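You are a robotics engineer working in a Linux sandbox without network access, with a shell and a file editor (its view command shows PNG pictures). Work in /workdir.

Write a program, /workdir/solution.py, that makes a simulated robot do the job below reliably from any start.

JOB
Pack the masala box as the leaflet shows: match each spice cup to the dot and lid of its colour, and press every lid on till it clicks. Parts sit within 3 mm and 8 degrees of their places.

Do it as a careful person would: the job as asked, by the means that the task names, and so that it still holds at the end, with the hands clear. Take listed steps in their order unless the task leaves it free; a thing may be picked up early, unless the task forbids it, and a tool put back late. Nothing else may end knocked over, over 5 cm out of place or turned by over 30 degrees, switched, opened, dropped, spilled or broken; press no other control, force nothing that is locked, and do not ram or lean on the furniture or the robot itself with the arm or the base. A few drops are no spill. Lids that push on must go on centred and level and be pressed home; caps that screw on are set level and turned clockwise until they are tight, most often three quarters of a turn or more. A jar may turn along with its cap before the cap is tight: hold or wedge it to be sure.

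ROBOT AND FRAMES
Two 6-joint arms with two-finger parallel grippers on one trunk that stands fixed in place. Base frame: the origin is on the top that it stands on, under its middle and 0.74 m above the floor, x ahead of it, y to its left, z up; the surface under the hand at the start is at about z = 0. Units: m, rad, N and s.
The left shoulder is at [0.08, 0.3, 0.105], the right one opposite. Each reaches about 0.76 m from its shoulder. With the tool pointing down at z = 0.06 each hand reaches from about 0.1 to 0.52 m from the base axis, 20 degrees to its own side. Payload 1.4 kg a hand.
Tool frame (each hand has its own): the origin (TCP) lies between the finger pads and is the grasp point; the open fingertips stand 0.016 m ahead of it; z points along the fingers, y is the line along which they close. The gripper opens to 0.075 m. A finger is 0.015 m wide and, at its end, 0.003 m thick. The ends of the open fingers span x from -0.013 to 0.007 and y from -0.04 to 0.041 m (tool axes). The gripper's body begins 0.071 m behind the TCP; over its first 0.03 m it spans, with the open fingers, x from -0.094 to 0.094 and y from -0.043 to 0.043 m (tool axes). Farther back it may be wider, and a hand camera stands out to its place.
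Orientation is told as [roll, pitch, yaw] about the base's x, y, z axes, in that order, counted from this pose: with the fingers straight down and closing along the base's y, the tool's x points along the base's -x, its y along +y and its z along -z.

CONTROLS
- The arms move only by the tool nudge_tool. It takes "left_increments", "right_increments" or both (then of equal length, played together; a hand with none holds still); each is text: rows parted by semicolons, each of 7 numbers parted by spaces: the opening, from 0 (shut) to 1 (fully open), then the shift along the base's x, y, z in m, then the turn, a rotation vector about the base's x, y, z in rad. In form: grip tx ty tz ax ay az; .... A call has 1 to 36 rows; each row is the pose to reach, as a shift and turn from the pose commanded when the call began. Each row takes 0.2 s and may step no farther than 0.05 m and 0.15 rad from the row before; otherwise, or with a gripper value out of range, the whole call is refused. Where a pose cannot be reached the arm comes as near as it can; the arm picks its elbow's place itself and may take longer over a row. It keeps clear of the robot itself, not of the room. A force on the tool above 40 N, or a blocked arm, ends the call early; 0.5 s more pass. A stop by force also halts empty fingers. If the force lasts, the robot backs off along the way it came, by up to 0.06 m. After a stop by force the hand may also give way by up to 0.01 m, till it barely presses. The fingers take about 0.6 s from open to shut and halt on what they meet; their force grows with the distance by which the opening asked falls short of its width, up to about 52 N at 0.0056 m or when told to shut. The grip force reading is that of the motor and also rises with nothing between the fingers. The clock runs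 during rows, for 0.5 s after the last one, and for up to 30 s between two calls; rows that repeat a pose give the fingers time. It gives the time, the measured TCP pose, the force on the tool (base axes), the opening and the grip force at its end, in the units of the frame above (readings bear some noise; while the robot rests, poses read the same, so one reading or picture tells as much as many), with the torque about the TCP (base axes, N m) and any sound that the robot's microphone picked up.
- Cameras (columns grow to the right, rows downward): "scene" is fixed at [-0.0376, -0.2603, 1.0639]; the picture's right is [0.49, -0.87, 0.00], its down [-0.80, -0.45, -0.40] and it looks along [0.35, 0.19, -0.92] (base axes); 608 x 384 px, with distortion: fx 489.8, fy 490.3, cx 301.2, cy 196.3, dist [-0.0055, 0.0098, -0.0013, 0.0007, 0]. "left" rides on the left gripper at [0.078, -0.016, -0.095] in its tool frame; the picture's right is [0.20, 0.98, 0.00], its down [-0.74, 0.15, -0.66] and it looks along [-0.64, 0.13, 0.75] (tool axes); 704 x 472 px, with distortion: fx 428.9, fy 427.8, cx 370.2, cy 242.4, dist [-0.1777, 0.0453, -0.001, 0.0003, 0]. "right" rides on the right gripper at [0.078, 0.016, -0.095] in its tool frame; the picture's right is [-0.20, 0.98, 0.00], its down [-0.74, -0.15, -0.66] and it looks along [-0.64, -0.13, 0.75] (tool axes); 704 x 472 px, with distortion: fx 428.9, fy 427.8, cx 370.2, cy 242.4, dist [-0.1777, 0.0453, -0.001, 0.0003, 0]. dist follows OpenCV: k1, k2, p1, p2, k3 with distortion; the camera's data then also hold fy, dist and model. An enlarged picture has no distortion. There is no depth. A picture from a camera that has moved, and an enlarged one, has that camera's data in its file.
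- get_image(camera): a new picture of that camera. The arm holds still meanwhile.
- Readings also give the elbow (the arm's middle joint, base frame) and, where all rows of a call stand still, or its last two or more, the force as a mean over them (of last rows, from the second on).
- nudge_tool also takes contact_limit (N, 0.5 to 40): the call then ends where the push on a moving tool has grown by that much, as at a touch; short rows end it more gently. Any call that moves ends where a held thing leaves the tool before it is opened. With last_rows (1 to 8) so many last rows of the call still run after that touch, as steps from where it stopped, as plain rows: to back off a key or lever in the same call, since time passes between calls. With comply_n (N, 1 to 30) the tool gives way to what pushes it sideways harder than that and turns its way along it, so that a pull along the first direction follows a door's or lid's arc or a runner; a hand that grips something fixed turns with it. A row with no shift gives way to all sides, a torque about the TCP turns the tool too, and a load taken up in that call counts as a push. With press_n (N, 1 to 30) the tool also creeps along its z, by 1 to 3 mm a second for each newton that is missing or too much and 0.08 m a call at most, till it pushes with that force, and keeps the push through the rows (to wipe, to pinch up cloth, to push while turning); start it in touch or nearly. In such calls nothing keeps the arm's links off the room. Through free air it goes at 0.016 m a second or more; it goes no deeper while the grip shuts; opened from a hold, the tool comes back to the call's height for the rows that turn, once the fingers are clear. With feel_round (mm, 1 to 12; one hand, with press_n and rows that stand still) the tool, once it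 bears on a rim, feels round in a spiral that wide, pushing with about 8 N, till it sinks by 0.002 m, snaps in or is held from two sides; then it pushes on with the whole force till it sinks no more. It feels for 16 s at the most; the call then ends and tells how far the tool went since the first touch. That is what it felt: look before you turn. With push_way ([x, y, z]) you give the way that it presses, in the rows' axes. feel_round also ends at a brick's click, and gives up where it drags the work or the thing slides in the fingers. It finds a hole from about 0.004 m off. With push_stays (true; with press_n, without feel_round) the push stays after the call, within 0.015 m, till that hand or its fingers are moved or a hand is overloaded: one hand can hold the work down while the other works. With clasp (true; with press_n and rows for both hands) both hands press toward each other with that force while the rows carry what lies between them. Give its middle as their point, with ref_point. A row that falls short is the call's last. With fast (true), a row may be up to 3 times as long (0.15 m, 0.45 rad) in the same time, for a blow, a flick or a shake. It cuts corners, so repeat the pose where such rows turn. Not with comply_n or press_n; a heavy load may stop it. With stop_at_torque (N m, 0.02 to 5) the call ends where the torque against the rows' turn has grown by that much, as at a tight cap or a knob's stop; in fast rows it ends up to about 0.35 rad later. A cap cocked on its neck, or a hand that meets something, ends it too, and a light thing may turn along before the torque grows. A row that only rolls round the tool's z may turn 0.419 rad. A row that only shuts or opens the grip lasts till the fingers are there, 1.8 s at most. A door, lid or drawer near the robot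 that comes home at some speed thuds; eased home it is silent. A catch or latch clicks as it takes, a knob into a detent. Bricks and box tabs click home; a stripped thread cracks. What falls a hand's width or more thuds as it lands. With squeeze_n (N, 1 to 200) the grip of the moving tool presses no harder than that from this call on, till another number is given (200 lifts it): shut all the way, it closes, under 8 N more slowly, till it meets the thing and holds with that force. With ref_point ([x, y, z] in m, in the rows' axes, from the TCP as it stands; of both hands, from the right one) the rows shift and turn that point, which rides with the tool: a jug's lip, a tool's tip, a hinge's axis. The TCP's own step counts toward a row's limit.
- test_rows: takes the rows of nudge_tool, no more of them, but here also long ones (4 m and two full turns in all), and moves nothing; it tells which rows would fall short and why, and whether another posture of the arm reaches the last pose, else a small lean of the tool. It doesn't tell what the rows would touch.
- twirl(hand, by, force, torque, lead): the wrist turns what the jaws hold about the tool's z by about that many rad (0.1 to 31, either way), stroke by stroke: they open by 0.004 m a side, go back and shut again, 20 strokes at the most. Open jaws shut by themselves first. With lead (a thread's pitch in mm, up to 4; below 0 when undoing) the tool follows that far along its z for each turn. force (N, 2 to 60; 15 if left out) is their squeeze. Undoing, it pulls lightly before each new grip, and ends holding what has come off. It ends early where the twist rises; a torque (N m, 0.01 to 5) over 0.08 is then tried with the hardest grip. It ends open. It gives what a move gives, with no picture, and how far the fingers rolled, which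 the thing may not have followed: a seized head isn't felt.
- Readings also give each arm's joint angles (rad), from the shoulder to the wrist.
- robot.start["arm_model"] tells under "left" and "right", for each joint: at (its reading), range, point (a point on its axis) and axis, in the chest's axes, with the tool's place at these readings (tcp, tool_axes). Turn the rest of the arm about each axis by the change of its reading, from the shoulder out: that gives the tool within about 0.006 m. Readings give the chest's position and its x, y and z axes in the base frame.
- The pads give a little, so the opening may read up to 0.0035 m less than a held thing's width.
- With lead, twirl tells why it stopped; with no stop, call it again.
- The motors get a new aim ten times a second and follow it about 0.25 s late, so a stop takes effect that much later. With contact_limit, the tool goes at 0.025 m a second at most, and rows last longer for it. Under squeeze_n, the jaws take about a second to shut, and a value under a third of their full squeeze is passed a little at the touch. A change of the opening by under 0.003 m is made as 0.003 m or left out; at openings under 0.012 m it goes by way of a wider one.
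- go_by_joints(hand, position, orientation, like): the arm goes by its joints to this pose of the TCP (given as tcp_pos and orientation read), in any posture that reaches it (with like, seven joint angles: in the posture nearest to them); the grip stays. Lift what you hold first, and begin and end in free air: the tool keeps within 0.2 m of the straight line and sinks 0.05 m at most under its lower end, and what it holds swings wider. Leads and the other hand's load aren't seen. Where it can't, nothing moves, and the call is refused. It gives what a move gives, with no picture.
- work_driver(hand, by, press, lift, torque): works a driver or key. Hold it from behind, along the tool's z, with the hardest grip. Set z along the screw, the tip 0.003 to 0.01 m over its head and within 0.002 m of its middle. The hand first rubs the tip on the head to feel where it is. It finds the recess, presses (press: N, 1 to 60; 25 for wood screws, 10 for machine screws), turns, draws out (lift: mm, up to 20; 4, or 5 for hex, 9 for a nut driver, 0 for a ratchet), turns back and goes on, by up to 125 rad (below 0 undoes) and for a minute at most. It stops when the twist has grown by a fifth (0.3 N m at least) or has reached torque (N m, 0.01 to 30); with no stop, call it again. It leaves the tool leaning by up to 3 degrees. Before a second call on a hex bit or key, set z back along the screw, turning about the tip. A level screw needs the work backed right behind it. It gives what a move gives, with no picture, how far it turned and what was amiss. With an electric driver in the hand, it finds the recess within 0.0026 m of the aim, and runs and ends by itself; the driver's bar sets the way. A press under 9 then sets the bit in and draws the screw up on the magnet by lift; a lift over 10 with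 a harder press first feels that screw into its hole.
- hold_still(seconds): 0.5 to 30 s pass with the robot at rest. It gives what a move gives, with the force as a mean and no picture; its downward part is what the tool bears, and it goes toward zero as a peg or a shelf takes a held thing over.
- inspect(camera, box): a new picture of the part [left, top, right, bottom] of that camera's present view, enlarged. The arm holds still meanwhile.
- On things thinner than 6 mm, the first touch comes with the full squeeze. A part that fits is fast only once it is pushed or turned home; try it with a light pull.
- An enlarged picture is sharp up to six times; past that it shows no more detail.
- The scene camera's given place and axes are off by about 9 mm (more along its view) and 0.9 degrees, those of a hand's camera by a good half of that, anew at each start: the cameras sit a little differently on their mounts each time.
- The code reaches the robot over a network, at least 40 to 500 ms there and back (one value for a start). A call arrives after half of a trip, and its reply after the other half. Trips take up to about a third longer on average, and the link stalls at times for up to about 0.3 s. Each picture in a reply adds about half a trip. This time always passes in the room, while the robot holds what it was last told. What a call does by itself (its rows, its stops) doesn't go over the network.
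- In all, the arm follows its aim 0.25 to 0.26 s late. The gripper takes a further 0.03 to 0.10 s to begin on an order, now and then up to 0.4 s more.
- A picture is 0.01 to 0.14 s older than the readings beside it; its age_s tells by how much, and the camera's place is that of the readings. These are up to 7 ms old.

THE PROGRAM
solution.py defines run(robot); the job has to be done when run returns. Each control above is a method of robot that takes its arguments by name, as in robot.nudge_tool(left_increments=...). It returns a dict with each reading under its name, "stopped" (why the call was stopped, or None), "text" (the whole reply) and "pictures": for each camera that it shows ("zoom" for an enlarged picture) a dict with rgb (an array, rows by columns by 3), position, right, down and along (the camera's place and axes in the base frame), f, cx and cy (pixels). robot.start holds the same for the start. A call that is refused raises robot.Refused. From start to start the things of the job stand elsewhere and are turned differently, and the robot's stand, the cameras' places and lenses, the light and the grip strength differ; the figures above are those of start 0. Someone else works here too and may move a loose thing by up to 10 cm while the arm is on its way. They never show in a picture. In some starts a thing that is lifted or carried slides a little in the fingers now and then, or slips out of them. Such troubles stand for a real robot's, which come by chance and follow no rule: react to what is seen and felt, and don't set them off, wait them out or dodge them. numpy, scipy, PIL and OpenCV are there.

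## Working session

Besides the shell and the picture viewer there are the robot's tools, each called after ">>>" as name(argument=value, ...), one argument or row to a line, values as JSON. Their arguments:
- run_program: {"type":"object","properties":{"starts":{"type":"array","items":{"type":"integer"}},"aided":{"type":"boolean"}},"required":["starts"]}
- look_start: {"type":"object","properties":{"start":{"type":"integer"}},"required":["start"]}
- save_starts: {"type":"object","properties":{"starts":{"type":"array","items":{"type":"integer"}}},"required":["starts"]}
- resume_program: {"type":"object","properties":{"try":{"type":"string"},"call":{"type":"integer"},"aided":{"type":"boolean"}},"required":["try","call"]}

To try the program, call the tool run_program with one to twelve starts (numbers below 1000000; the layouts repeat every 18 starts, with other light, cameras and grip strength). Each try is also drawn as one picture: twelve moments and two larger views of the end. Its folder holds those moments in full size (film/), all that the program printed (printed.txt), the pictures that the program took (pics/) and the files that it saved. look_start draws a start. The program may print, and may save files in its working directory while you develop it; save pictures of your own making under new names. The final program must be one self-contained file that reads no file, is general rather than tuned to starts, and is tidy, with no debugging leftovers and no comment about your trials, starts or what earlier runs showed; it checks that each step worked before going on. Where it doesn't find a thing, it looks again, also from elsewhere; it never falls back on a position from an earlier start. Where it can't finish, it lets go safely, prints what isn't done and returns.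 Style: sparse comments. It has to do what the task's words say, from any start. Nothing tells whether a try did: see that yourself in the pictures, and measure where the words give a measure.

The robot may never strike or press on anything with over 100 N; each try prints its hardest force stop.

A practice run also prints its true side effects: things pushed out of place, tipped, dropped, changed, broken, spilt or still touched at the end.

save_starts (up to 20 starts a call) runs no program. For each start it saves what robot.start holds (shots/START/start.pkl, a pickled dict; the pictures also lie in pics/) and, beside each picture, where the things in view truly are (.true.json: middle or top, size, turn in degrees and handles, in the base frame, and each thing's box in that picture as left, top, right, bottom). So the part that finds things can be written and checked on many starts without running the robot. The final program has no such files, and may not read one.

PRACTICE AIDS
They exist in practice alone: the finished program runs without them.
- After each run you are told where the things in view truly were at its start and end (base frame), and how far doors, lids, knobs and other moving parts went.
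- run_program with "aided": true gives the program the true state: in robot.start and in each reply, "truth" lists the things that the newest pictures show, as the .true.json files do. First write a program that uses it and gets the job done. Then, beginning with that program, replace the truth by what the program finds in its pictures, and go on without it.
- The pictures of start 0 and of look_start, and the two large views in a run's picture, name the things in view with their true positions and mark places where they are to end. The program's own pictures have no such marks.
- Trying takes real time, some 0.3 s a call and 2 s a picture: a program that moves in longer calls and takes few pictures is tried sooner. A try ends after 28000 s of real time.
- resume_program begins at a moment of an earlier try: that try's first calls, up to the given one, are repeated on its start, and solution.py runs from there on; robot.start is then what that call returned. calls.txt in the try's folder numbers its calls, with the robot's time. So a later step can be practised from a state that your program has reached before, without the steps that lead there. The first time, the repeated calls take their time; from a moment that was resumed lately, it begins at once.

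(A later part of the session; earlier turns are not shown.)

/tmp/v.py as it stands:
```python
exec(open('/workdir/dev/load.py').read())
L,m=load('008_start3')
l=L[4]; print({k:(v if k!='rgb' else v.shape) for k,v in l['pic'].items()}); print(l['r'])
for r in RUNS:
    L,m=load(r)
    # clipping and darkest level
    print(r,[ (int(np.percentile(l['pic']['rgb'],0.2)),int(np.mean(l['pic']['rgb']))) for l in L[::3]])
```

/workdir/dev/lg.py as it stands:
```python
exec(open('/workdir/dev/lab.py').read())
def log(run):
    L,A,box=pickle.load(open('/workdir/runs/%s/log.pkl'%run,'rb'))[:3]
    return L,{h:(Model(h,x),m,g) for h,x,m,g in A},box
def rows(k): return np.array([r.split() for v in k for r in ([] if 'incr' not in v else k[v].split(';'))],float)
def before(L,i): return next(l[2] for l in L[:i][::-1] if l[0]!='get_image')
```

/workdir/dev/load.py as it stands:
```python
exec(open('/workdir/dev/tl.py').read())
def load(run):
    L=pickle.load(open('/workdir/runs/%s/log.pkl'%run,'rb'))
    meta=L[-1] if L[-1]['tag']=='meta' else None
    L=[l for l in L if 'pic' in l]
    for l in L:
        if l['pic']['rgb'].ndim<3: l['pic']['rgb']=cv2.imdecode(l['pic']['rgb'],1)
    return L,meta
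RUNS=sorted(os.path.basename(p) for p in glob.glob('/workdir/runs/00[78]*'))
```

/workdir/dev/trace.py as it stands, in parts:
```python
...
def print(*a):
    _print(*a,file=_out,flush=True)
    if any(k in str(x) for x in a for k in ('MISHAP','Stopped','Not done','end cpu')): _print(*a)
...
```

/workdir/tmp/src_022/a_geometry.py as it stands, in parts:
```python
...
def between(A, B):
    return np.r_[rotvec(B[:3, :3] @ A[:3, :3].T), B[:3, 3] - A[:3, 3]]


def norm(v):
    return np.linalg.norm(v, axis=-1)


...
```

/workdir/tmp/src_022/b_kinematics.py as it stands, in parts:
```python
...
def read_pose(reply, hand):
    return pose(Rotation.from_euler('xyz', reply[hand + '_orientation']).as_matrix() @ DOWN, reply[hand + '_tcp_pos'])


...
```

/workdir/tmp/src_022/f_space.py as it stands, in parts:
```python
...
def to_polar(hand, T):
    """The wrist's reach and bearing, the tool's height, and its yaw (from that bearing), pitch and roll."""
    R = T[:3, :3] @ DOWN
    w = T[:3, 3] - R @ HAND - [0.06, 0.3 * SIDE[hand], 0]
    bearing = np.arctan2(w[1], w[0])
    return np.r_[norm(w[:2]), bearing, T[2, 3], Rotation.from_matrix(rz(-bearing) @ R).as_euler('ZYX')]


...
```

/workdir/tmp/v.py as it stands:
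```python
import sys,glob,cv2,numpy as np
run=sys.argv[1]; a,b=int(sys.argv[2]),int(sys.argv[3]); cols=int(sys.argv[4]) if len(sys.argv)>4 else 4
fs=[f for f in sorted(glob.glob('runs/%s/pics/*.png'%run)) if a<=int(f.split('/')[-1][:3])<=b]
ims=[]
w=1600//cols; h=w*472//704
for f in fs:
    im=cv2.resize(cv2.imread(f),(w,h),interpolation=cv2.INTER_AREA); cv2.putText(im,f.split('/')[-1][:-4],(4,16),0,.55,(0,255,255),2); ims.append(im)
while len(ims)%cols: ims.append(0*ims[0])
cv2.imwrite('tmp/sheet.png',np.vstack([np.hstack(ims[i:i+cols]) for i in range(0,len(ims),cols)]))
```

View /workdir/tmp/sheet.png

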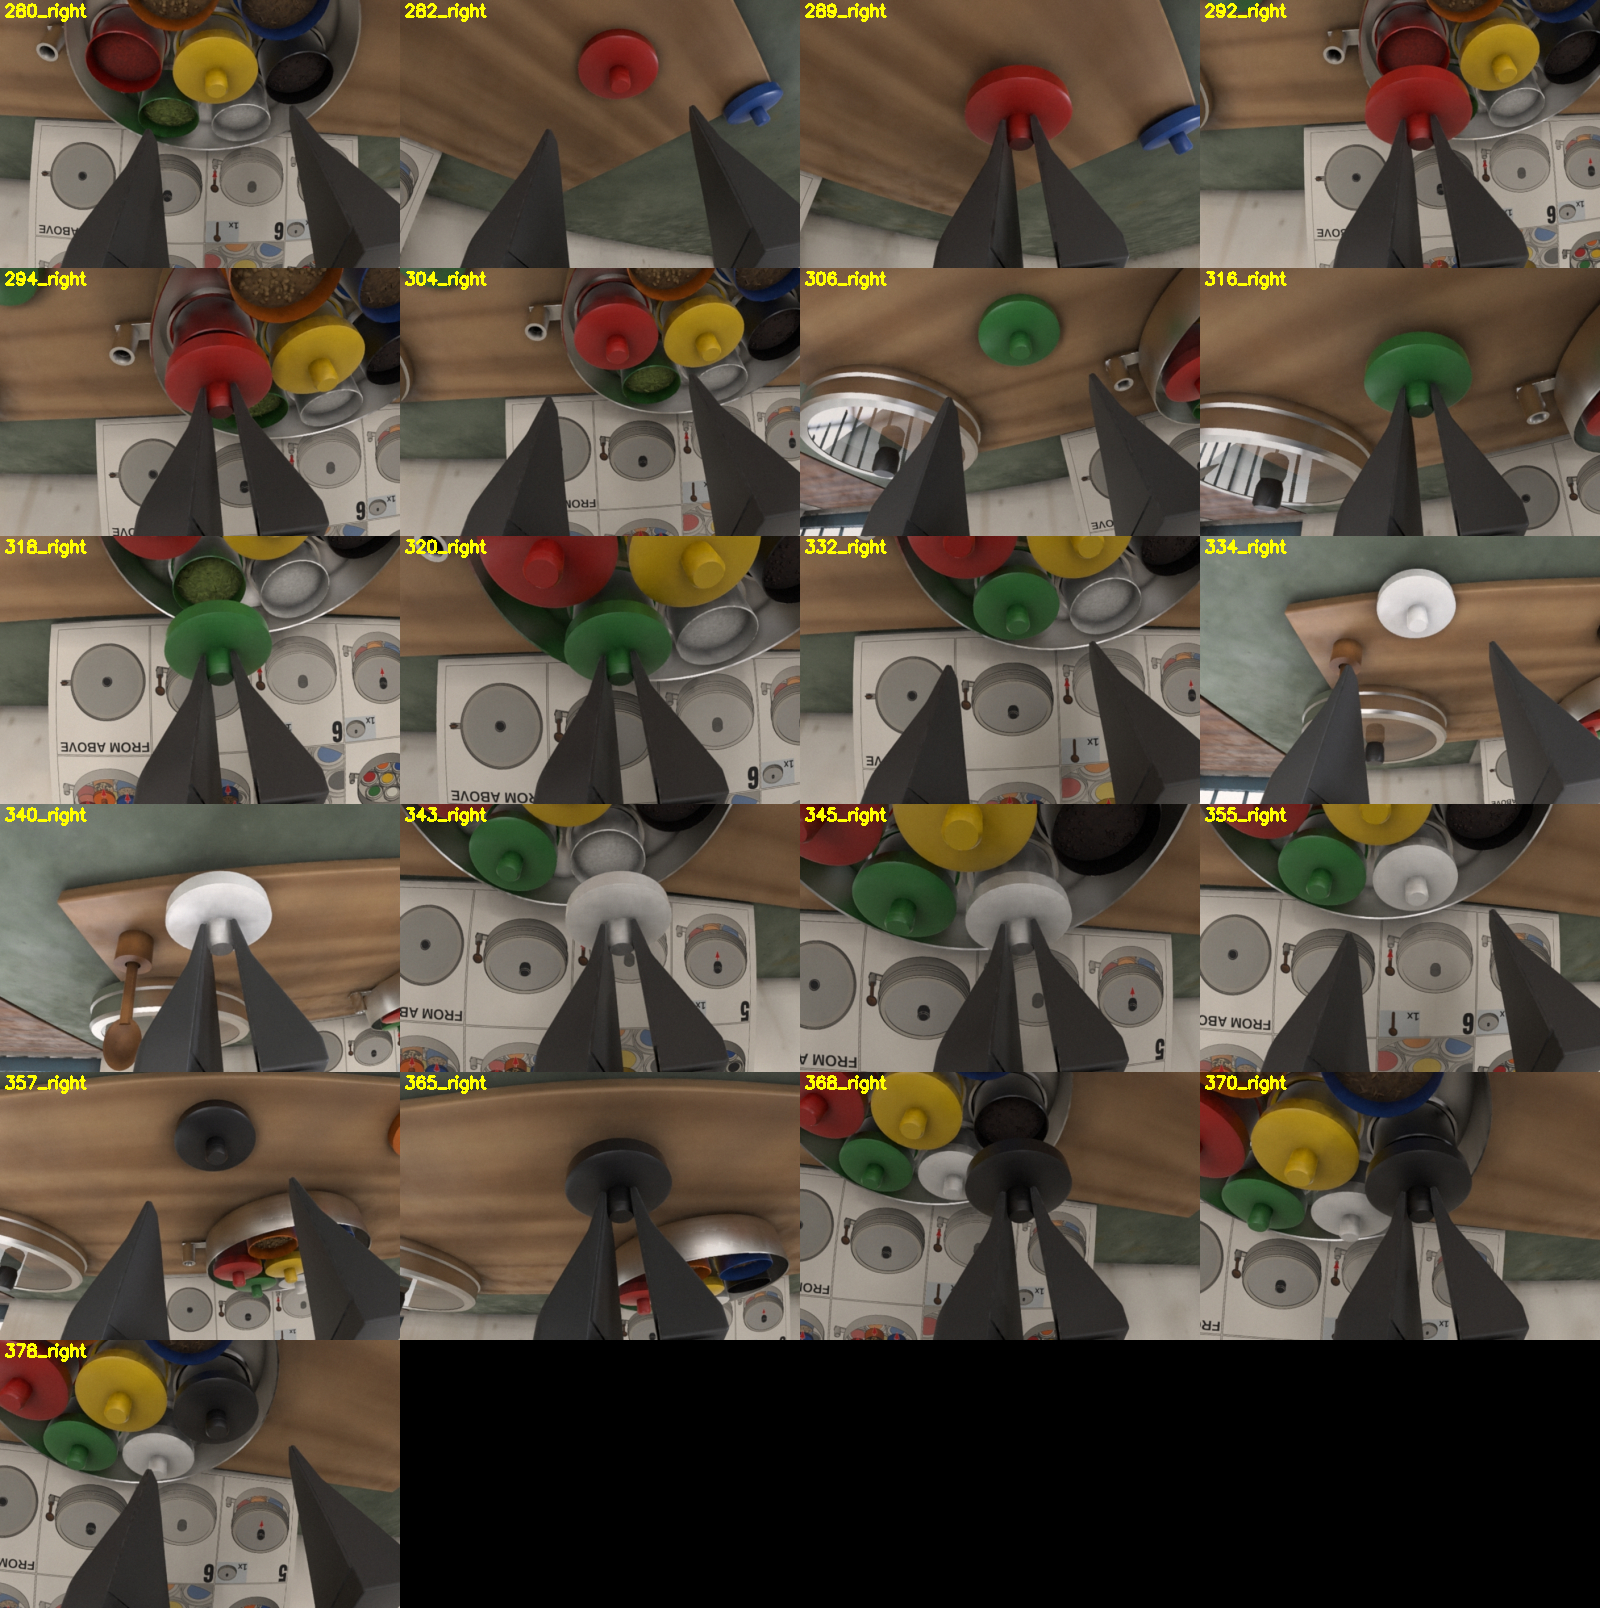

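```bash
cd /workdir && paste <(grep get_image runs/022_start213/calls.txt | cut -d' ' -f1,2) <(ls runs/022_start213/pics | grep png | grep -v ^000) | sed -n '48,66p'; awk '{printf "%s:%s:%s ", $1,$2,substr($4,1,4)} NR%10==0{print ""}' runs/022_start213/calls.txt | sed -n '19,23p'
```

```text
192 285.6	222_right.png
194 286.8	224_right.png
201 294.5	232_right.png
204 299.2	235_right.png
210 308.4	242_right.png
212 312.3	244_right.png
214 313.8	246_right.png
222 322.1	254_right.png
225 325.5	258_right.png
233 334.2	266_right.png
235 336.8	268_right.png
237 338.3	270_right.png
246 349.2	280_right.png
248 352.0	282_right.png
255 359.5	289_right.png
257 364.0	292_right.png
259 365.9	294_right.png
269 377.5	304_right.png
271 379.3	306_right.png
181:270.8:get_ 182:272.4:nudg 183:274.5:nudg 184:274.6:get_ 185:276.4:test 186:277.6:nudg 187:279.0:nudg 188:281.0:nudg 189:282.1:nudg 190:282.2:get_ 
191:285.6:nudg 192:285.6:get_ 193:286.8:nudg 194:286.8:get_ 195:288.7:nudg 196:289.5:nudg 197:290.9:nudg 198:292.0:nudg 199:293.2:nudg 200:294.4:nudg 
201:294.5:get_ 202:296.3:nudg 203:299.2:nudg 204:299.2:get_ 205:302.8:test 206:304.0:nudg 207:305.2:nudg 208:307.2:nudg 209:308.3:nudg 210:308.4:get_ 
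211:312.2:nudg 212:312.3:get_ 213:313.8:nudg 214:313.8:get_ 215:315.6:nudg 216:316.3:nudg 217:317.1:nudg 218:318.5:nudg 219:319.7:nudg 220:320.8:nudg 
221:322.0:nudg 222:322.1:get_ 223:324.0:nudg 224:325.4:nudg 225:325.5:get_ 226:326.7:test 227:328.4:nudg 228:329.6:nudg 229:330.4:nudg 230:331.2:nudg 
```

>>> resume_program(
  try="022_start213",
  call=201,
  aided=true,
)

```text
start 213: the program ran to its end; ended at 295 s after 1 calls; force stops 0; side effects: none; picture: runs/025_start213/film.png
truly, at the start (base frame, m): turmeric cup middle [0.482, 0.011, 0.03], turned 138.0 degrees; chilli cup middle [0.332, 0.015, 0.03], turned -93.0 degrees; fennel cup middle [0.475, 0.156, 0.03], turned 154.0 degrees; salt cup middle [0.4, 0.0, 0.03], turned -90.0 degrees; mustard cup middle [0.21, 0.123, 0.027], turned 5.0 degrees; cumin cup middle [0.257, -0.003, 0.03], turned -80.0 degrees; coriander cup middle [0.4, 0.09, 0.03], turned -90.0 degrees; spice spoon middle [0.271, -0.53, 0.059], turned -90.0 degrees; spice cup lid middle [0.309, 0.111, 0.025], turned 131.0 degrees; spice cup lid middle [0.367, -0.357, 0.025], turned -73.0 degrees; spice cup lid middle [0.227, -0.464, 0.025], turned -29.0 degrees; spice cup lid middle [0.265, -0.26, 0.025], turned -90.0 degrees; spice cup lid middle [0.244, 0.238, 0.022], turned -158.0 degrees; spice cup lid middle [0.25, -0.09, 0.025], turned 111.0 degrees; masala box lid middle [0.432, -0.538, 0.042], turned -5.0 degrees; masala box middle [0.43, -0.184, 0.032], turned -90.0 degrees
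truly, at the end (base frame, m): turmeric cup middle [0.431, -0.169, 0.034], turned 120.0 degrees; chilli cup middle [0.43, -0.232, 0.034], turned -41.0 degrees; fennel cup middle [0.485, -0.201, 0.034], turned 17.0 degrees; salt cup middle [0.485, -0.138, 0.034], turned -90.0 degrees; mustard cup middle [0.43, -0.106, 0.034], turned 73.0 degrees; cumin cup middle [0.375, -0.138, 0.034], turned -140.0 degrees; coriander cup middle [0.4, 0.09, 0.03], turned -90.0 degrees; spice spoon middle [0.271, -0.53, 0.059], turned -90.0 degrees; spice cup lid middle [0.265, -0.17, 0.025], turned -90.0 degrees; spice cup lid middle [0.309, 0.111, 0.025], turned 131.0 degrees; spice cup lid middle [0.367, -0.357, 0.025], turned -73.0 degrees; spice cup lid middle [0.227, -0.464, 0.025], turned -29.0 degrees; spice cup lid middle [0.265, -0.26, 0.025], turned -90.0 degrees; spice cup lid middle [0.244, 0.238, 0.022], turned -158.0 degrees; masala box lid middle [0.432, -0.538, 0.042], turned -5.0 degrees; spice parts board middle [0.38, -0.17, 0.017], turned -90.0 degrees
{'name': 'turmeric cup', 'centre': [0.431, -0.169, 0.034], 'yaw': 120.0, 'tilt': 0, 'foot_top_z': [0.016, 0.052]}
{'name': 'chilli cup', 'centre': [0.43, -0.232, 0.034], 'yaw': -41.0, 'tilt': 0, 'foot_top_z': [0.016, 0.052]}
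{'name': 'fennel cup', 'centre': [0.485, -0.201, 0.034], 'yaw': 17.0, 'tilt': 0, 'foot_top_z': [0.016, 0.052]}
{'name': 'salt cup', 'centre': [0.485, -0.138, 0.034], 'yaw': -90.0, 'tilt': 0, 'foot_top_z': [0.016, 0.052]}
{'name': 'mustard cup', 'centre': [0.43, -0.106, 0.034], 'yaw': 73.0, 'tilt': 0, 'foot_top_z': [0.016, 0.052]}
{'name': 'cumin cup', 'centre': [0.375, -0.138, 0.034], 'yaw': -140.0, 'tilt': 0, 'foot_top_z': [0.016, 0.052]}
{'name': 'coriander cup', 'centre': [0.4, 0.09, 0.03], 'yaw': -90.0, 'tilt': 0, 'foot_top_z': [0.012, 0.048]}
{'name': 'spice spoon', 'centre': [0.271, -0.53, 0.059], 'yaw': -90.0, 'tilt': 0, 'foot_top_z': [0.012, 0.106]}
{'name': 'spice cup lid', 'centre': [0.309, 0.111, 0.025], 'yaw': 131.0, 'tilt': 0, 'foot_top_z': [0.012, 0.038]}
{'name': 'spice cup lid', 'centre': [0.367, -0.357, 0.025], 'yaw': -73.0, 'tilt': 0, 'foot_top_z': [0.012, 0.038]}
{'name': 'spice cup lid', 'centre': [0.227, -0.464, 0.025], 'yaw': -29.0, 'tilt': 0, 'foot_top_z': [0.012, 0.038]}
{'name': 'spice cup lid', 'centre': [0.265, -0.26, 0.025], 'yaw': -90.0, 'tilt': 0, 'foot_top_z': [0.012, 0.038]}
{'name': 'spice cup lid', 'centre': [0.244, 0.238, 0.022], 'yaw': -158.0, 'tilt': 19, 'foot_top_z': [-0.002, 0.045]}
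{'name': 'spice cup lid', 'centre': [0.25, -0.09, 0.025], 'yaw': 111.0, 'tilt': 0, 'foot_top_z': [0.012, 0.038]}
{'name': 'masala box lid', 'centre': [0.432, -0.538, 0.042], 'yaw': -5.0, 'tilt': 0, 'foot_top_z': [0.012, 0.072]}
{'name': 'spice parts board', 'centre': [0.38, -0.17, 0.017], 'yaw': -90.0, 'tilt': 0, 'foot_top_z': [0.0, 0.034]}
taken
```

```bash
cd /workdir && paste <(grep get_image runs/022_start213/calls.txt | cut -d' ' -f1,2) <(ls runs/022_start213/pics | grep png | grep -v ^000) | sed -n '66,95p' | tr '\n' ';'; cat > solution.py <<'E'
def run(robot):
    r = robot.get_image(camera='scene')
    for t in r['truth']:
        if t['name'] in ('cumin cup', 'masala box', 'turmeric cup'):
            print({k: v for k, v in t.items() if k in ('name', 'centre', 'tilt', 'yaw')})
    print({k: v for k, v in robot.start.items() if k.startswith('right_')})
E
```

```text
271 379.3	306_right.png;280 387.7	316_right.png;282 391.2	318_right.png;284 393.0	320_right.png;295 405.5	332_right.png;297 410.0	334_right.png;303 416.6	340_right.png;306 422.8	343_right.png;308 425.3	345_right.png;317 436.9	355_right.png;319 439.7	357_right.png;327 447.6	365_right.png;329 450.9	368_right.png;331 452.8	370_right.png;339 463.6	378_right.png;342 471.4	381_left.png;349 479.0	389_left.png;352 485.4	392_left.png;354 487.1	394_left.png;364 500.5	405_left.png;366 503.3	407_left.png;368 505.9	409_left.png;370 508.6	411_left.png;375 515.5	416_left.png;379 525.1	420_right.png;386 532.3	428_right.png;388 535.1	430_right.png;390 536.6	432_right.png;398 546.8	440_right.png;400 548.0	442_right.png;
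```

>>> resume_program(
  try="022_start213",
  call=317,
  aided=true,
)

```text
start 213: the program ran to its end; ended at 437 s after 1 calls; force stops 0; side effects: none; picture: runs/026_start213/film.png
truly, at the start (base frame, m): turmeric cup middle [0.482, 0.011, 0.03], turned 138.0 degrees; chilli cup middle [0.332, 0.015, 0.03], turned -93.0 degrees; fennel cup middle [0.475, 0.156, 0.03], turned 154.0 degrees; salt cup middle [0.4, 0.0, 0.03], turned -90.0 degrees; mustard cup middle [0.21, 0.123, 0.027], turned 5.0 degrees; cumin cup middle [0.257, -0.003, 0.03], turned -80.0 degrees; coriander cup middle [0.4, 0.09, 0.03], turned -90.0 degrees; spice spoon middle [0.271, -0.53, 0.059], turned -90.0 degrees; spice cup lid middle [0.309, 0.111, 0.025], turned 131.0 degrees; spice cup lid middle [0.367, -0.357, 0.025], turned -73.0 degrees; spice cup lid middle [0.227, -0.464, 0.025], turned -29.0 degrees; spice cup lid middle [0.265, -0.26, 0.025], turned -90.0 degrees; spice cup lid middle [0.244, 0.238, 0.022], turned -158.0 degrees; spice cup lid middle [0.25, -0.09, 0.025], turned 111.0 degrees; masala box lid middle [0.432, -0.538, 0.042], turned -5.0 degrees; masala box middle [0.43, -0.184, 0.032], turned -90.0 degrees
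truly, at the end (base frame, m): turmeric cup middle [0.431, -0.169, 0.034], turned 120.0 degrees; chilli cup middle [0.431, -0.232, 0.034], turned -40.0 degrees; fennel cup middle [0.486, -0.202, 0.034], turned 15.0 degrees; salt cup middle [0.486, -0.139, 0.034], turned -89.0 degrees; mustard cup middle [0.43, -0.106, 0.034], turned 72.0 degrees; cumin cup middle [0.375, -0.138, 0.034], turned -140.0 degrees; coriander cup middle [0.376, -0.201, 0.034], turned -112.0 degrees; spice spoon middle [0.271, -0.53, 0.059], turned -90.0 degrees; spice cup lid middle [0.431, -0.169, 0.058], turned -102.0 degrees; spice cup lid middle [0.431, -0.232, 0.058], turned 83.0 degrees; spice cup lid middle [0.486, -0.202, 0.058], turned -52.0 degrees; spice cup lid middle [0.486, -0.139, 0.058], turned -14.0 degrees; spice cup lid middle [0.265, -0.26, 0.025], turned -90.0 degrees; spice cup lid middle [0.244, 0.238, 0.021], turned -158.0 degrees; spice cup lid middle [0.25, -0.09, 0.025], turned 111.0 degrees; masala box lid middle [0.432, -0.538, 0.042], turned -5.0 degrees
{'name': 'turmeric cup', 'centre': [0.431, -0.169, 0.034], 'yaw': 120.0, 'tilt': 0}
{'name': 'cumin cup', 'centre': [0.375, -0.138, 0.034], 'yaw': -140.0, 'tilt': 0}
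{'right_tcp_pos': [0.4758, -0.1437, 0.1169], 'right_orientation': [0.04, -0.243, 0.36], 'right_ft_force': [0.3, 0.1, -2.1], 'right_ft_torque': [-0.02, -0.02, -0.06], 'right_width': 0.0749, 'right_grasp_force': 0.1, 'right_joint angles': [0.346, 0.658, 0.0, 0.965, 1.276, 1.527, -0.014], 'right_elbow': [0.2311, -0.2391, 0.3141]}
```

```bash
cd /workdir && python tmp/v.py 022_start213 381 416 3; awk '{printf "%s:%s:%s ", $1,$2,substr($4,1,4)} NR%10==0{print ""}' runs/022_start213/calls.txt | sed -n '35,38p'
```

```text
341:471.3:nudg 342:471.4:get_ 343:472.0:test 344:473.9:nudg 345:475.1:nudg 346:475.9:nudg 347:477.8:nudg 348:479.0:nudg 349:479.0:get_ 350:483.5:nudg 
351:485.4:nudg 352:485.4:get_ 353:487.0:nudg 354:487.1:get_ 355:488.1:nudg 356:488.8:nudg 357:489.6:nudg 358:492.6:nudg 359:493.6:nudg 360:496.6:nudg 
361:497.5:nudg 362:498.9:nudg 363:500.4:nudg 364:500.5:get_ 365:503.2:nudg 366:503.3:get_ 367:505.9:nudg 368:505.9:get_ 369:508.5:nudg 370:508.6:get_ 
371:511.4:nudg 372:512.5:nudg 373:513.7:nudg 374:515.4:nudg 375:515.5:get_ 376:520.2:nudg 377:521.4:nudg 378:525.0:nudg 379:525.1:get_ 380:525.7:test 
```

View /workdir/tmp/sheet.png

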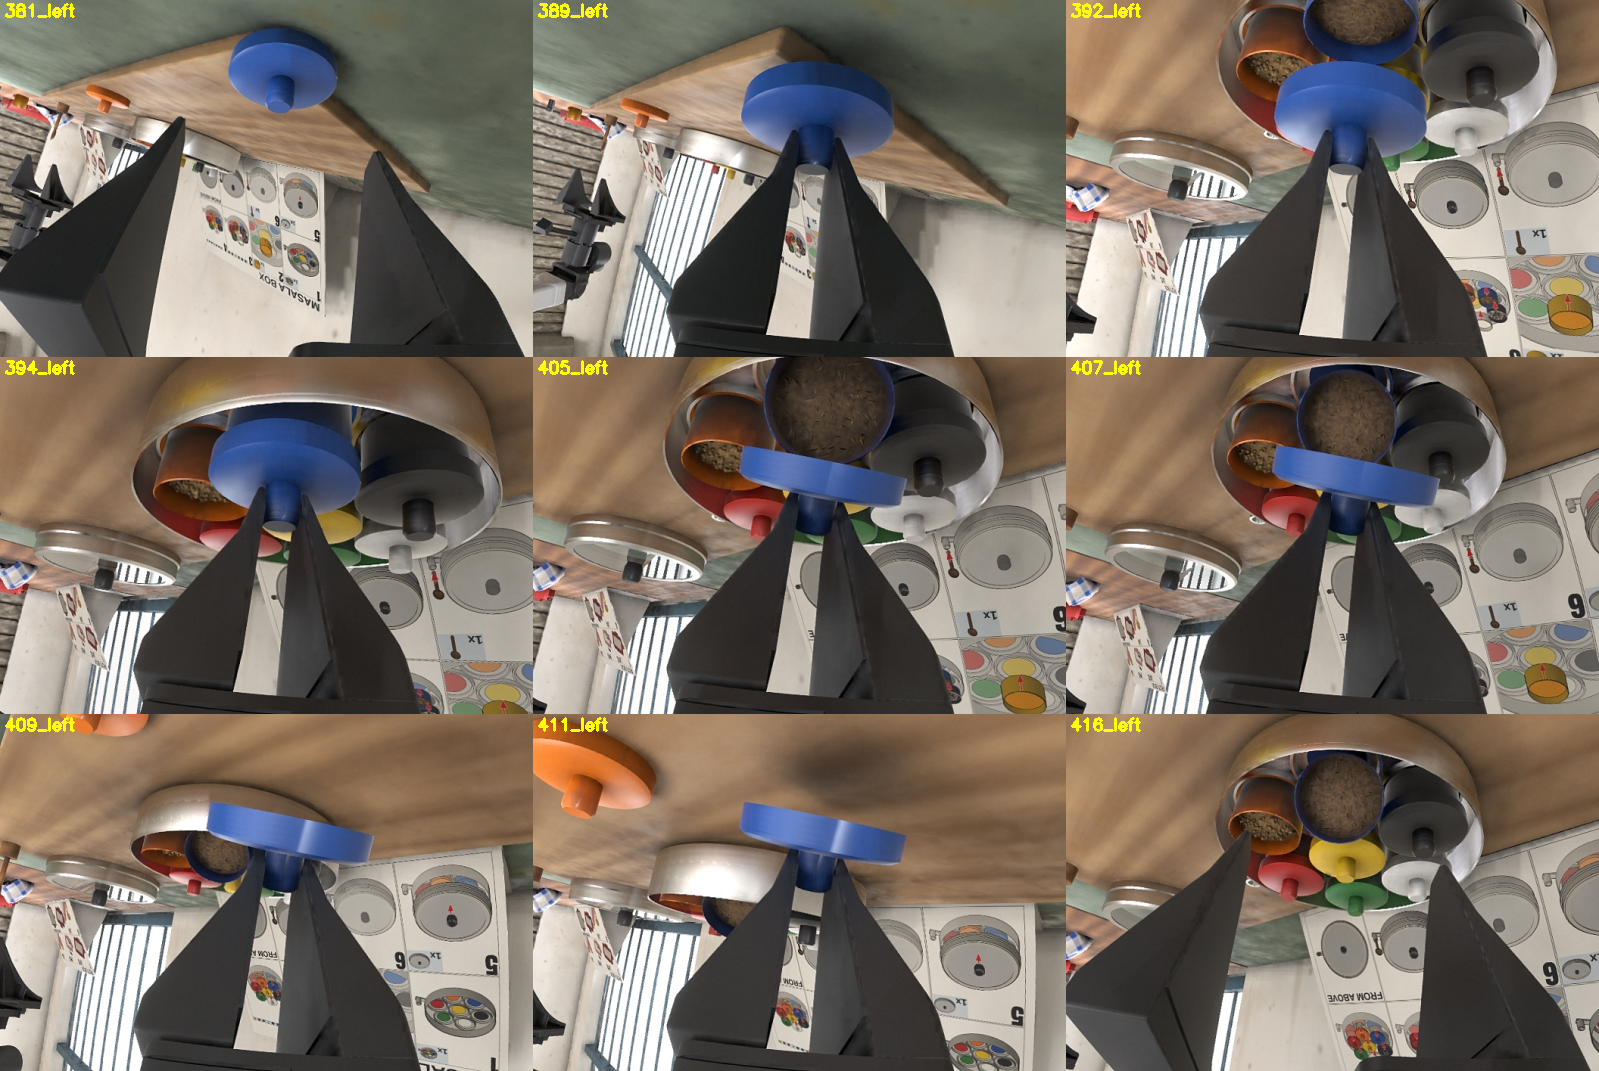

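```bash
cd /workdir && cat > dev/presses.py <<'E'
exec(open('/workdir/dev/rp.py').read())
import sys,re
R=[]
for f in sorted(glob.glob('/workdir/runs/%s/log.pkl'%sys.argv[1])):
    run=f.split('/')[-2]; L=log(run)[0]
    for i,l in enumerate(L):
        if l[0]=='nudge_tool' and 'press_n' in l[1]:
            h='left' if 'left_increments' in l[1] else 'right'
            b=before(L,i); a=l[2]; A,B=read_pose(b,h),read_pose(a,h)
            if b[h+'_width']>0.02: continue
            x=between(A,B); hd=np.arctan2(A[1,3]-0.3*SIDE[h],A[0,3]-0.06); Rr=rz(-hd)
            c=to_polar(h,A)
            nxt=next(m[2] for m in L[i+1:] if m[0]=='nudge_tool')
            R.append((run,i+1,h,l[1]['press_n'],'snap' in a['text'] or 'snap' in nxt['text'],norm(A[:2,3]-[.06,.3*SIDE[h]]),np.degrees(c[3:]),Rr@x[3:]*1e3,np.degrees(Rr@x[:3]),Rr@np.array(a[h+'_ft_force'])))
R.sort(key=lambda r:r[5])
print(len(R),'no click',sum(not r[4] for r in R))
np.set_printoptions(precision=1,suppress=True,linewidth=200)
for r in R:
    if not r[4]: print(*r)
reach=np.array([r[5] for r in R]); D=np.array([np.r_[r[6][1],r[7],r[8],r[9]] for r in R])
for lo in np.arange(.3,.6,.03):
    m=(reach>=lo)&(reach<lo+.03)
    if m.any(): print('%.2f'%lo,m.sum(),D[m].mean(0),D[m].std(0))
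for r in R[-14:]: print(*r)
E
python dev/presses.py '0[12][0789]_*'; cat > solution.py <<'E'
def run(robot):
    def show(r, tag):
        print(tag, {k[5:]: v for k, v in r.items() if k.startswith('left_') and k[5:] in ('tcp_pos', 'orientation', 'ft_force', 'width', 'grasp_force')}, [l for l in r['text'].splitlines() if 'heard' in l or 'press' in l])
        for t in robot.get_image(camera='left')['truth']:
            if t['name'] in ('cumin cup', 'masala box') or t['name'] == 'spice cup lid' and abs(t['centre'][0] - .375) < .02 and abs(t['centre'][1] + .138) < .02:
                print('   ', {k: v for k, v in t.items() if k in ('name', 'centre', 'tilt', 'yaw', 'foot_top_z')})
    show(robot.start, 'start')
    show(robot.nudge_tool(left_increments='; '.join(['0 0 0 0 0 0 0'] * 12), press_n=28, push_way=[0, 0, -1]), 'press')
    show(robot.nudge_tool(left_increments='0 0 0 0.006 0 0 0; 0 0 0 0.012 0 0 0'), 'back')
    show(robot.nudge_tool(left_increments='; '.join(['0 0 0 0 0 0 0'] * 12), press_n=30, push_way=[0, 0, -1]), 'press')
    show(robot.nudge_tool(left_increments='0 0 0 0.006 0 0 0; 0 0 0 0.012 0 0 0'), 'back')
E
```

```text
253 no click 1
018_start52 277 right 28 False 0.4102049853426943 [ -1.3 -16.8  -0.1] [  0.4   0.3 -10.6] [-0.5 -0.9 -0.1] [-2.4  2.8 25.8]
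0.30 5 [-10.6  -2.1  -0.1 -14.    0.   -0.3  -0.   -1.5   0.1  26.5] [3.9 0.4 0.5 0.5 0.1 0.1 0.1 2.2 0.6 0.6]
0.33 22 [-18.3  -1.9   0.2 -15.1   0.1  -0.4  -0.   -4.7   0.3  26.9] [8.7 1.5 0.5 0.7 0.1 0.4 0.1 4.3 0.6 1.3]
0.36 37 [-16.1  -1.9   0.  -15.7   0.   -0.4  -0.   -3.9   0.1  26.7] [6.3 0.9 0.4 1.1 0.1 0.2 0.1 3.1 0.5 0.9]
0.39 48 [-14.9  -2.1   0.  -15.3  -0.   -0.5  -0.   -3.    0.2  26.7] [3.1 0.8 0.5 1.5 0.1 0.2 0.1 1.2 0.7 0.9]
0.42 49 [-12.9  -2.4  -0.1 -16.1  -0.1  -0.7  -0.   -3.    0.7  26.9] [5.8 0.7 0.9 0.9 0.6 0.2 0.1 1.  1.7 0.7]
0.45 61 [-12.   -2.1  -0.2 -16.3  -0.1  -1.   -0.   -3.4   0.2  26.8] [8.4 0.7 1.5 1.  0.9 0.2 0.1 1.  2.5 0.7]
0.48 20 [-23.3  -1.3   0.1 -17.7   0.1  -1.2   0.   -6.1   0.1  26.3] [2.8 1.  0.5 0.7 0.1 0.2 0.1 1.1 0.6 0.7]
0.51 8 [-29.9  -0.1  -0.1 -19.2   0.   -1.5  -0.   -9.7  -0.2  26.1] [2.3 0.7 0.7 1.7 0.2 0.3 0.2 1.6 0.3 0.2]
0.54 3 [-33.7   0.4  -0.9 -19.   -0.1  -1.9  -0.   -9.8  -0.2  25.5] [1.3 1.3 0.7 0.2 0.2 0.3 0.2 0.9 0.6 0.1]
017_start21 320 right 28 True 0.5070941234130011 [  3.  -28.1  -2.1] [ -1.3   0.1 -19.1] [-0.1 -1.3  0.3] [-7.6 -0.4 25.2]
020_start111 338 right 28 True 0.5075537114434294 [  3.5 -27.7  -2.2] [ -1.2   0.7 -18. ] [ 0.1 -1.1 -0. ] [-7.5  0.  26. ]
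019_start57 355 right 28 True 0.5077216264844349 [  3.  -28.5  -1.8] [ -0.4   0.2 -18.7] [-0.  -1.   0.1] [-7.5  0.7 26.1]
017_start21 286 right 28 True 0.5265664725369438 [  3.6 -26.7  -2.3] [ -0.4   1.  -16. ] [ 0.3 -1.7 -0.4] [-7.5 -0.3 25.8]
019_start57 329 right 28 True 0.5275829413466663 [  3.8 -27.1  -2.5] [  0.    0.7 -17.4] [ 0.3 -1.8  0.1] [-8.5  0.2 26.1]
020_start111 315 right 28 True 0.5286900509750491 [  3.3 -27.   -1.7] [ -1.7   0.4 -18.1] [ 0.  -0.9 -0.2] [-7.2 -0.  26.4]
020_start105 336 left 28 True 0.5353659309294905 [ -0.6 -31.3  -1.5] [  0.1  -0.8 -20.9] [-0.2 -1.5  0.1] [-9.9  0.  26. ]
019_start69 348 left 28 True 0.5356216761857198 [ -0.9 -31.2  -1.8] [  0.   -0.8 -20.5] [-0.2 -1.4 -0. ] [-11.   -0.2  26.5]
018_start49 358 left 28 True 0.5358330523586614 [ -1.1 -31.6  -0.8] [  0.2  -0.6 -20.4] [-0.  -1.5 -0.1] [-10.8  -0.8  26. ]
020_start103 361 left 28 True 0.5359098898135768 [ -1.3 -31.5  -1.3] [  0.2   0.5 -19.6] [ 0.1 -1.4  0.2] [-10.6  -0.1  25.9]
018_start47 341 left 28 True 0.5394801664565622 [ -0.6 -32.8   1.8] [  1.   -0.8 -20.9] [-0.2 -1.9  0.1] [-11.8  -0.1  26.3]
018_start46 350 left 28 True 0.5480704790444382 [  3.7 -31.8  -1.4] [ -1.4  -1.7 -18.7] [-0.3 -1.5 -0.2] [-8.7 -0.2 25.6]
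019_start58 264 left 28 True 0.5672667450150767 [ -2.7 -34.6  -0.5] [  1.8  -0.1 -19.1] [ 0.1 -2.1  0.1] [-10.9   0.6  25.6]
020_start112 294 left 28 True 0.5675017268696193 [ -2.8 -34.6  -0.8] [  0.8  -1.1 -19.1] [-0.2 -2.1  0. ] [-9.8 -0.8 25.4]
```

>>> resume_program(
  try="022_start213",
  call=357,
  aided=true,
)

```text
start 213: the program ran to its end; ended at 498 s after 9 calls; force stops 0; side effects: db cumin lid is still touched; picture: runs/027_start213/film.png
truly, at the start (base frame, m): turmeric cup middle [0.482, 0.011, 0.03], turned 138.0 degrees; chilli cup middle [0.332, 0.015, 0.03], turned -93.0 degrees; fennel cup middle [0.475, 0.156, 0.03], turned 154.0 degrees; salt cup middle [0.4, 0.0, 0.03], turned -90.0 degrees; mustard cup middle [0.21, 0.123, 0.027], turned 5.0 degrees; cumin cup middle [0.257, -0.003, 0.03], turned -80.0 degrees; coriander cup middle [0.4, 0.09, 0.03], turned -90.0 degrees; spice spoon middle [0.271, -0.53, 0.059], turned -90.0 degrees; spice cup lid middle [0.309, 0.111, 0.025], turned 131.0 degrees; spice cup lid middle [0.367, -0.357, 0.025], turned -73.0 degrees; spice cup lid middle [0.227, -0.464, 0.025], turned -29.0 degrees; spice cup lid middle [0.265, -0.26, 0.025], turned -90.0 degrees; spice cup lid middle [0.244, 0.238, 0.022], turned -158.0 degrees; spice cup lid middle [0.25, -0.09, 0.025], turned 111.0 degrees; masala box lid middle [0.432, -0.538, 0.042], turned -5.0 degrees; masala box middle [0.43, -0.184, 0.032], turned -90.0 degrees
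truly, at the end (base frame, m): turmeric cup middle [0.434, -0.172, 0.037], turned 122.0 degrees; fennel cup middle [0.487, -0.203, 0.034], turned 15.0 degrees; salt cup middle [0.487, -0.14, 0.034], turned -89.0 degrees; mustard cup middle [0.432, -0.107, 0.034], turned 72.0 degrees; cumin cup middle [0.379, -0.143, 0.038], turned -141.0 degrees; coriander cup middle [0.377, -0.203, 0.034], turned -111.0 degrees; spice spoon middle [0.271, -0.53, 0.059], turned -90.0 degrees; spice cup lid middle [0.436, -0.174, 0.06], turned -101.0 degrees; spice cup lid middle [0.432, -0.233, 0.058], turned 83.0 degrees; spice cup lid middle [0.487, -0.203, 0.058], turned -52.0 degrees; spice cup lid middle [0.487, -0.14, 0.058], turned -14.0 degrees; spice cup lid middle [0.432, -0.107, 0.058], turned -75.0 degrees; spice cup lid middle [0.386, -0.153, 0.063], turned -159.0 degrees; masala box lid middle [0.432, -0.538, 0.042], turned -5.0 degrees; spice parts board middle [0.38, -0.17, 0.017], turned -90.0 degrees; masala box middle [0.431, -0.185, 0.032], turned -90.0 degrees
start {'tcp_pos': [0.3809, -0.1278, 0.0814], 'orientation': [-0.021, -0.546, -0.93], 'ft_force': [1.5, -0.4, -0.8], 'width': 0.0133, 'grasp_force': 38.4} []
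    {'name': 'cumin cup', 'centre': [0.375, -0.138, 0.034], 'yaw': -140.0, 'tilt': 0, 'foot_top_z': [0.016, 0.052]}
    {'name': 'spice cup lid', 'centre': [0.378, -0.137, 0.067], 'yaw': -158.0, 'tilt': 0, 'foot_top_z': [0.054, 0.08]}
press {'tcp_pos': [0.3864, -0.1385, 0.0636], 'orientation': [-0.033, -0.623, -0.926], 'ft_force': [-6.6, 7.3, 24.6], 'width': 0.0133, 'grasp_force': 38.2} []
    {'name': 'cumin cup', 'centre': [0.377, -0.14, 0.035], 'yaw': -141.0, 'tilt': 4, 'foot_top_z': [0.015, 0.056]}
    {'name': 'spice cup lid', 'centre': [0.383, -0.147, 0.062], 'yaw': -160.0, 'tilt': 15, 'foot_top_z': [0.04, 0.084]}
back {'tcp_pos': [0.3873, -0.1392, 0.0705], 'orientation': [-0.033, -0.627, -0.927], 'ft_force': [-2.7, 3.8, 18.0], 'width': 0.0133, 'grasp_force': 38.4} []
    {'name': 'cumin cup', 'centre': [0.378, -0.14, 0.036], 'yaw': -141.0, 'tilt': 5, 'foot_top_z': [0.015, 0.056]}
    {'name': 'spice cup lid', 'centre': [0.383, -0.147, 0.062], 'yaw': -160.0, 'tilt': 16, 'foot_top_z': [0.039, 0.085]}
press {'tcp_pos': [0.3902, -0.1439, 0.0594], 'orientation': [-0.032, -0.658, -0.928], 'ft_force': [-8.4, 9.5, 30.4], 'width': 0.0129, 'grasp_force': 36.9} []
    {'name': 'cumin cup', 'centre': [0.379, -0.143, 0.038], 'yaw': -141.0, 'tilt': 12, 'foot_top_z': [0.014, 0.062]}
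    {'name': 'spice cup lid', 'centre': [0.386, -0.153, 0.063], 'yaw': -159.0, 'tilt': 23, 'foot_top_z': [0.037, 0.089]}
back {'tcp_pos': [0.3916, -0.1456, 0.067], 'orientation': [-0.033, -0.672, -0.927], 'ft_force': [-7.8, 7.7, 23.3], 'width': 0.0129, 'grasp_force': 37.6} []
    {'name': 'cumin cup', 'centre': [0.379, -0.143, 0.038], 'yaw': -141.0, 'tilt': 13, 'foot_top_z': [0.014, 0.062]}
    {'name': 'spice cup lid', 'centre': [0.386, -0.153, 0.063], 'yaw': -159.0, 'tilt': 24, 'foot_top_z': [0.037, 0.09]}
```

```bash
cd /workdir && cat > solution.py <<'E'
import numpy as np
def run(robot):
    def truth():
        o=[]
        for t in robot.get_image(camera='left')['truth']:
            if t['name'] in ('cumin cup',) or t['name'] == 'spice cup lid' and abs(t['centre'][0] - .375) < .02 and abs(t['centre'][1] + .138) < .02:
                o.append((t['centre'], t['tilt']))
        return o
    p0 = np.array(robot.start['left_tcp_pos']); last=[robot.start]
    def go(p):
        for k in range(3):
            d = p - last[0]['left_tcp_pos']
            if np.linalg.norm(d) < 0.0006: break
            last[0] = robot.nudge_tool(left_increments='0 %f %f %f 0 0 0; 0 %f %f %f 0 0 0' % (*d/2, *d))
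    for off in [(0, 0), (-3, -1), (-2, -0.5), (-1, 0), (-4.5, -1), (-6, -1), (-3, 1), (-3, -3), (0, 0)]:
        go(p0 + [0, 0, 0.004] if off == (0, 0) else np.r_[last[0]['left_tcp_pos'][:2], p0[2] + 0.004])
        go(p0 + np.r_[off, 1] / 1000)
        a = last[0]; ta = truth()
        b = last[0] = robot.nudge_tool(left_increments='; '.join(['0 0 0 0 0 0 0'] * 8), press_n=5, push_way=[0, 0, -1])
        print(off, 'moved', np.round((np.array(b['left_tcp_pos']) - a['left_tcp_pos']) * 1e3, 1), 'z', b['left_tcp_pos'][2], b['left_ft_force'], [l for l in b['text'].splitlines() if 'heard' in l])
        print('     ', ta, '->', truth())
E
```

```text
(no output)
```

>>> resume_program(
  try="022_start213",
  call=357,
  aided=true,
)

```text
start 213: the program ran to its end; ended at 562 s after 79 calls; force stops 0; side effects: db cumin lid is still touched; picture: runs/028_start213/film.png
truly, at the start (base frame, m): turmeric cup middle [0.482, 0.011, 0.03], turned 138.0 degrees; chilli cup middle [0.332, 0.015, 0.03], turned -93.0 degrees; fennel cup middle [0.475, 0.156, 0.03], turned 154.0 degrees; salt cup middle [0.4, 0.0, 0.03], turned -90.0 degrees; mustard cup middle [0.21, 0.123, 0.027], turned 5.0 degrees; cumin cup middle [0.257, -0.003, 0.03], turned -80.0 degrees; coriander cup middle [0.4, 0.09, 0.03], turned -90.0 degrees; spice spoon middle [0.271, -0.53, 0.059], turned -90.0 degrees; spice cup lid middle [0.309, 0.111, 0.025], turned 131.0 degrees; spice cup lid middle [0.367, -0.357, 0.025], turned -73.0 degrees; spice cup lid middle [0.227, -0.464, 0.025], turned -29.0 degrees; spice cup lid middle [0.265, -0.26, 0.025], turned -90.0 degrees; spice cup lid middle [0.244, 0.238, 0.022], turned -158.0 degrees; spice cup lid middle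 [0.25, -0.09, 0.025], turned 111.0 degrees; masala box lid middle [0.432, -0.538, 0.042], turned -5.0 degrees; masala box middle [0.43, -0.184, 0.032], turned -90.0 degrees
truly, at the end (base frame, m): turmeric cup middle [0.431, -0.169, 0.034], turned 120.0 degrees; chilli cup middle [0.431, -0.232, 0.034], turned -41.0 degrees; fennel cup middle [0.486, -0.202, 0.034], turned 15.0 degrees; mustard cup middle [0.431, -0.106, 0.034], turned 72.0 degrees; cumin cup middle [0.377, -0.139, 0.034], turned -138.0 degrees; coriander cup middle [0.376, -0.201, 0.034], turned -112.0 degrees; spice spoon middle [0.271, -0.53, 0.059], turned -90.0 degrees; spice cup lid middle [0.431, -0.169, 0.058], turned -103.0 degrees; spice cup lid middle [0.431, -0.232, 0.058], turned 83.0 degrees; spice cup lid middle [0.486, -0.202, 0.058], turned -52.0 degrees; spice cup lid middle [0.486, -0.139, 0.058], turned -14.0 degrees; spice cup lid middle [0.431, -0.106, 0.058], turned -75.0 degrees; spice cup lid middle [0.378, -0.139, 0.059], turned -158.0 degrees; masala box lid middle [0.432, -0.538, 0.042], turned -5.0 degrees; spice parts board middle [0.38, -0.17, 0.017], turned -90.0 degrees; masala box middle [0.431, -0.184, 0.032], turned -90.0 degrees
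(0, 0) moved [-1.4 -0.4 -8.6] z 0.0779 [-1.4, -1.5, 4.5] []
      [([0.375, -0.138, 0.034], 0), ([0.38, -0.139, 0.073], 1)] -> [([0.375, -0.138, 0.034], 0), ([0.379, -0.139, 0.065], 0)]
(-3, -1) moved [  0.8  -1.2 -10.1] z 0.0722 [2.4, -2.4, 6.1] []
      [([0.375, -0.138, 0.034], 0), ([0.377, -0.137, 0.068], 1)] -> [([0.377, -0.138, 0.034], 0), ([0.377, -0.139, 0.059], 0)]
(-2, -0.5) moved [  0.9  -0.9 -11.1] z 0.0718 [1.4, -2.6, 7.5] []
      [([0.377, -0.139, 0.034], 0), ([0.376, -0.138, 0.068], 1)] -> [([0.377, -0.138, 0.034], 0), ([0.377, -0.139, 0.059], 0)]
(-1, 0) moved [ -0.6  -0.7 -12.6] z 0.0717 [0.2, -0.9, 6.9] []
      [([0.377, -0.138, 0.034], 0), ([0.378, -0.138, 0.071], 0)] -> [([0.377, -0.138, 0.034], 0), ([0.377, -0.139, 0.059], 0)]
(-4.5, -1) moved [  1.3  -1.5 -11.6] z 0.0718 [1.4, -2.7, 6.3] []
      [([0.377, -0.138, 0.034], 0), ([0.375, -0.137, 0.069], 1)] -> [([0.376, -0.139, 0.034], 0), ([0.377, -0.139, 0.059], 0)]
(-6, -1) moved [  1.9  -0.9 -12.2] z 0.0713 [1.4, -1.3, 8.2] []
      [([0.375, -0.138, 0.034], 0), ([0.373, -0.138, 0.069], 1)] -> [([0.376, -0.138, 0.034], 0), ([0.376, -0.138, 0.059], 0)]
(-3, 1) moved [  0.5  -0.9 -11.7] z 0.0721 [1.8, -3.4, 5.8] []
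      [([0.375, -0.138, 0.034], 0), ([0.375, -0.137, 0.069], 1)] -> [([0.375, -0.138, 0.034], 0), ([0.376, -0.138, 0.059], 0)]
(-3, -3) moved [ 0.9 -0.5 -9.8] z 0.0719 [-2.6, 3.9, 3.1] []
      [([0.375, -0.138, 0.034], 0), ([0.376, -0.139, 0.068], 1)] -> [([0.376, -0.139, 0.034], 0), ([0.376, -0.14, 0.059], 0)]
(0, 0) moved [  0.4  -2.  -10.2] z 0.0726 [1.3, -3.0, 6.3] []
      [([0.376, -0.139, 0.034], 0), ([0.378, -0.137, 0.069], 1)] -> [([0.377, -0.139, 0.034], 1), ([0.378, -0.139, 0.059], 1)]
```

```bash
cd /workdir && grep -h -o "MISHAP.*" runs/01[6-9]_*/trace.txt runs/020_*/trace.txt | sed -E "s/'(yellow|red|green|white|black|blue|orange)'/c/" | cut -c1-70 | sort | uniq -c | sort -rn; cat dev/slides.py | head -30; cat > solution.py <<'E'
import numpy as np
def run(robot):
    def truth():
        o=[]
        for t in robot.get_image(camera='left')['truth']:
            if t['name'] in ('cumin cup','turmeric cup') or t['name'] == 'spice cup lid' and abs(t['centre'][0] - .375) < .02 and abs(t['centre'][1] + .138) < .02:
                o.append((t['centre'], t['tilt']))
        return o
    p0 = np.array(robot.start['left_tcp_pos']); last=[robot.start]
    def go(p):
        for k in range(3):
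            d = p - last[0]['left_tcp_pos']
            if np.linalg.norm(d) < 0.0006: break
            last[0] = robot.nudge_tool(left_increments='0 %f %f %f 0 0 0; 0 %f %f %f 0 0 0' % (*d/2, *d))
    for off in [(1, -1), (-7, 1), (-3, 5), (-2, -6), (3, 2)]:
        go(np.r_[last[0]['left_tcp_pos'][:2], p0[2] + 0.004])
        go(p0 + np.r_[off, 1] / 1000)
        a = last[0]; ta = truth()
        b = last[0] = robot.nudge_tool(left_increments='; '.join(['0 0 0 0 0 0 0'] * 8), press_n=5, push_way=[0, 0, -1])
        print(off, 'moved', np.round((np.array(b['left_tcp_pos']) - a['left_tcp_pos']) * 1e3, 1), 'z', b['left_tcp_pos'][2], b['left_ft_force'])
        print('     ', ta, '->', truth())
        if b['left_tcp_pos'][2] > 0.075:
            c = last[0] = robot.nudge_tool(left_increments='; '.join(['0 0 0 0 0 0 0'] * 2), press_n=5, push_way=[0, 0, -1], feel_round=6)
            print('   feel %.1f s' % (c['clock'] - b['clock']), np.round((np.array(c['left_tcp_pos']) - b['left_tcp_pos']) * 1e3, 1), c['left_ft_force'], c['stopped'], [l for l in c['text'].splitlines() if not l.startswith(('left_', 'right_', 'chest', 'clock'))])
            print('     ', truth())
E
```

```text
     45 MISHAP ('cup', c) there is no free way
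     12 MISHAP ('cup', c) it is not where it was
     10 MISHAP ('cup', c) it slipped out of the fingers
      8 MISHAP ('lid', c) no hand reaches it
      6 MISHAP None there is no free way
      6 MISHAP ('lid', c) the robot is in its own way
      3 MISHAP ('cover', None) it slipped out of the fingers
      2 MISHAP ('spoon', None) it does not go in
      2 MISHAP ('lid', c) it is not where it was
      2 MISHAP ('cup', c) the hand does not get there
      1 MISHAP None the pictures of the box do not agree
      1 MISHAP ('spoon', None) it is not where it was
      1 MISHAP ('lid', c) it slipped out of the fingers
      1 MISHAP ('cup', c) the robot is in its own way
      1 MISHAP ('cup', c) no hand reaches it
      1 MISHAP ('cup', c) a move was refused (the rows must be a list of 1 to 
import sys,re,glob,numpy as np
np.set_printoptions(precision=1,suppress=True)
for f in sorted(glob.glob('/workdir/runs/%s_start*/trace.txt'%sys.argv[1])):
    first=None; out=[]
    for l in open(f):
        if "'squeeze_n'" in l: first=None; prev=None
        m=re.search(r'#(\d+) load (\w+) q([\d.]+).*pt \[(.*?)\] lean \[(.*?)\]',l)
        if m:
            v=np.array((m.group(4)+' '+m.group(5)).split(),float)
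            if first is None:
                first=v
                if abs(v[:3]).max()>3.5: out.append('%s#%s first %s'%(m.group(2),m.group(1),v))
            elif abs(v-prev)[:3].max()>1.2 or abs(v-prev)[3:].max()>2.5: out.append('%s#%s q%s %s'%(m.group(2),m.group(1),m.group(3),v-prev))
            prev=v
    print(f.split('/')[-2],*out,sep=' | ')
```

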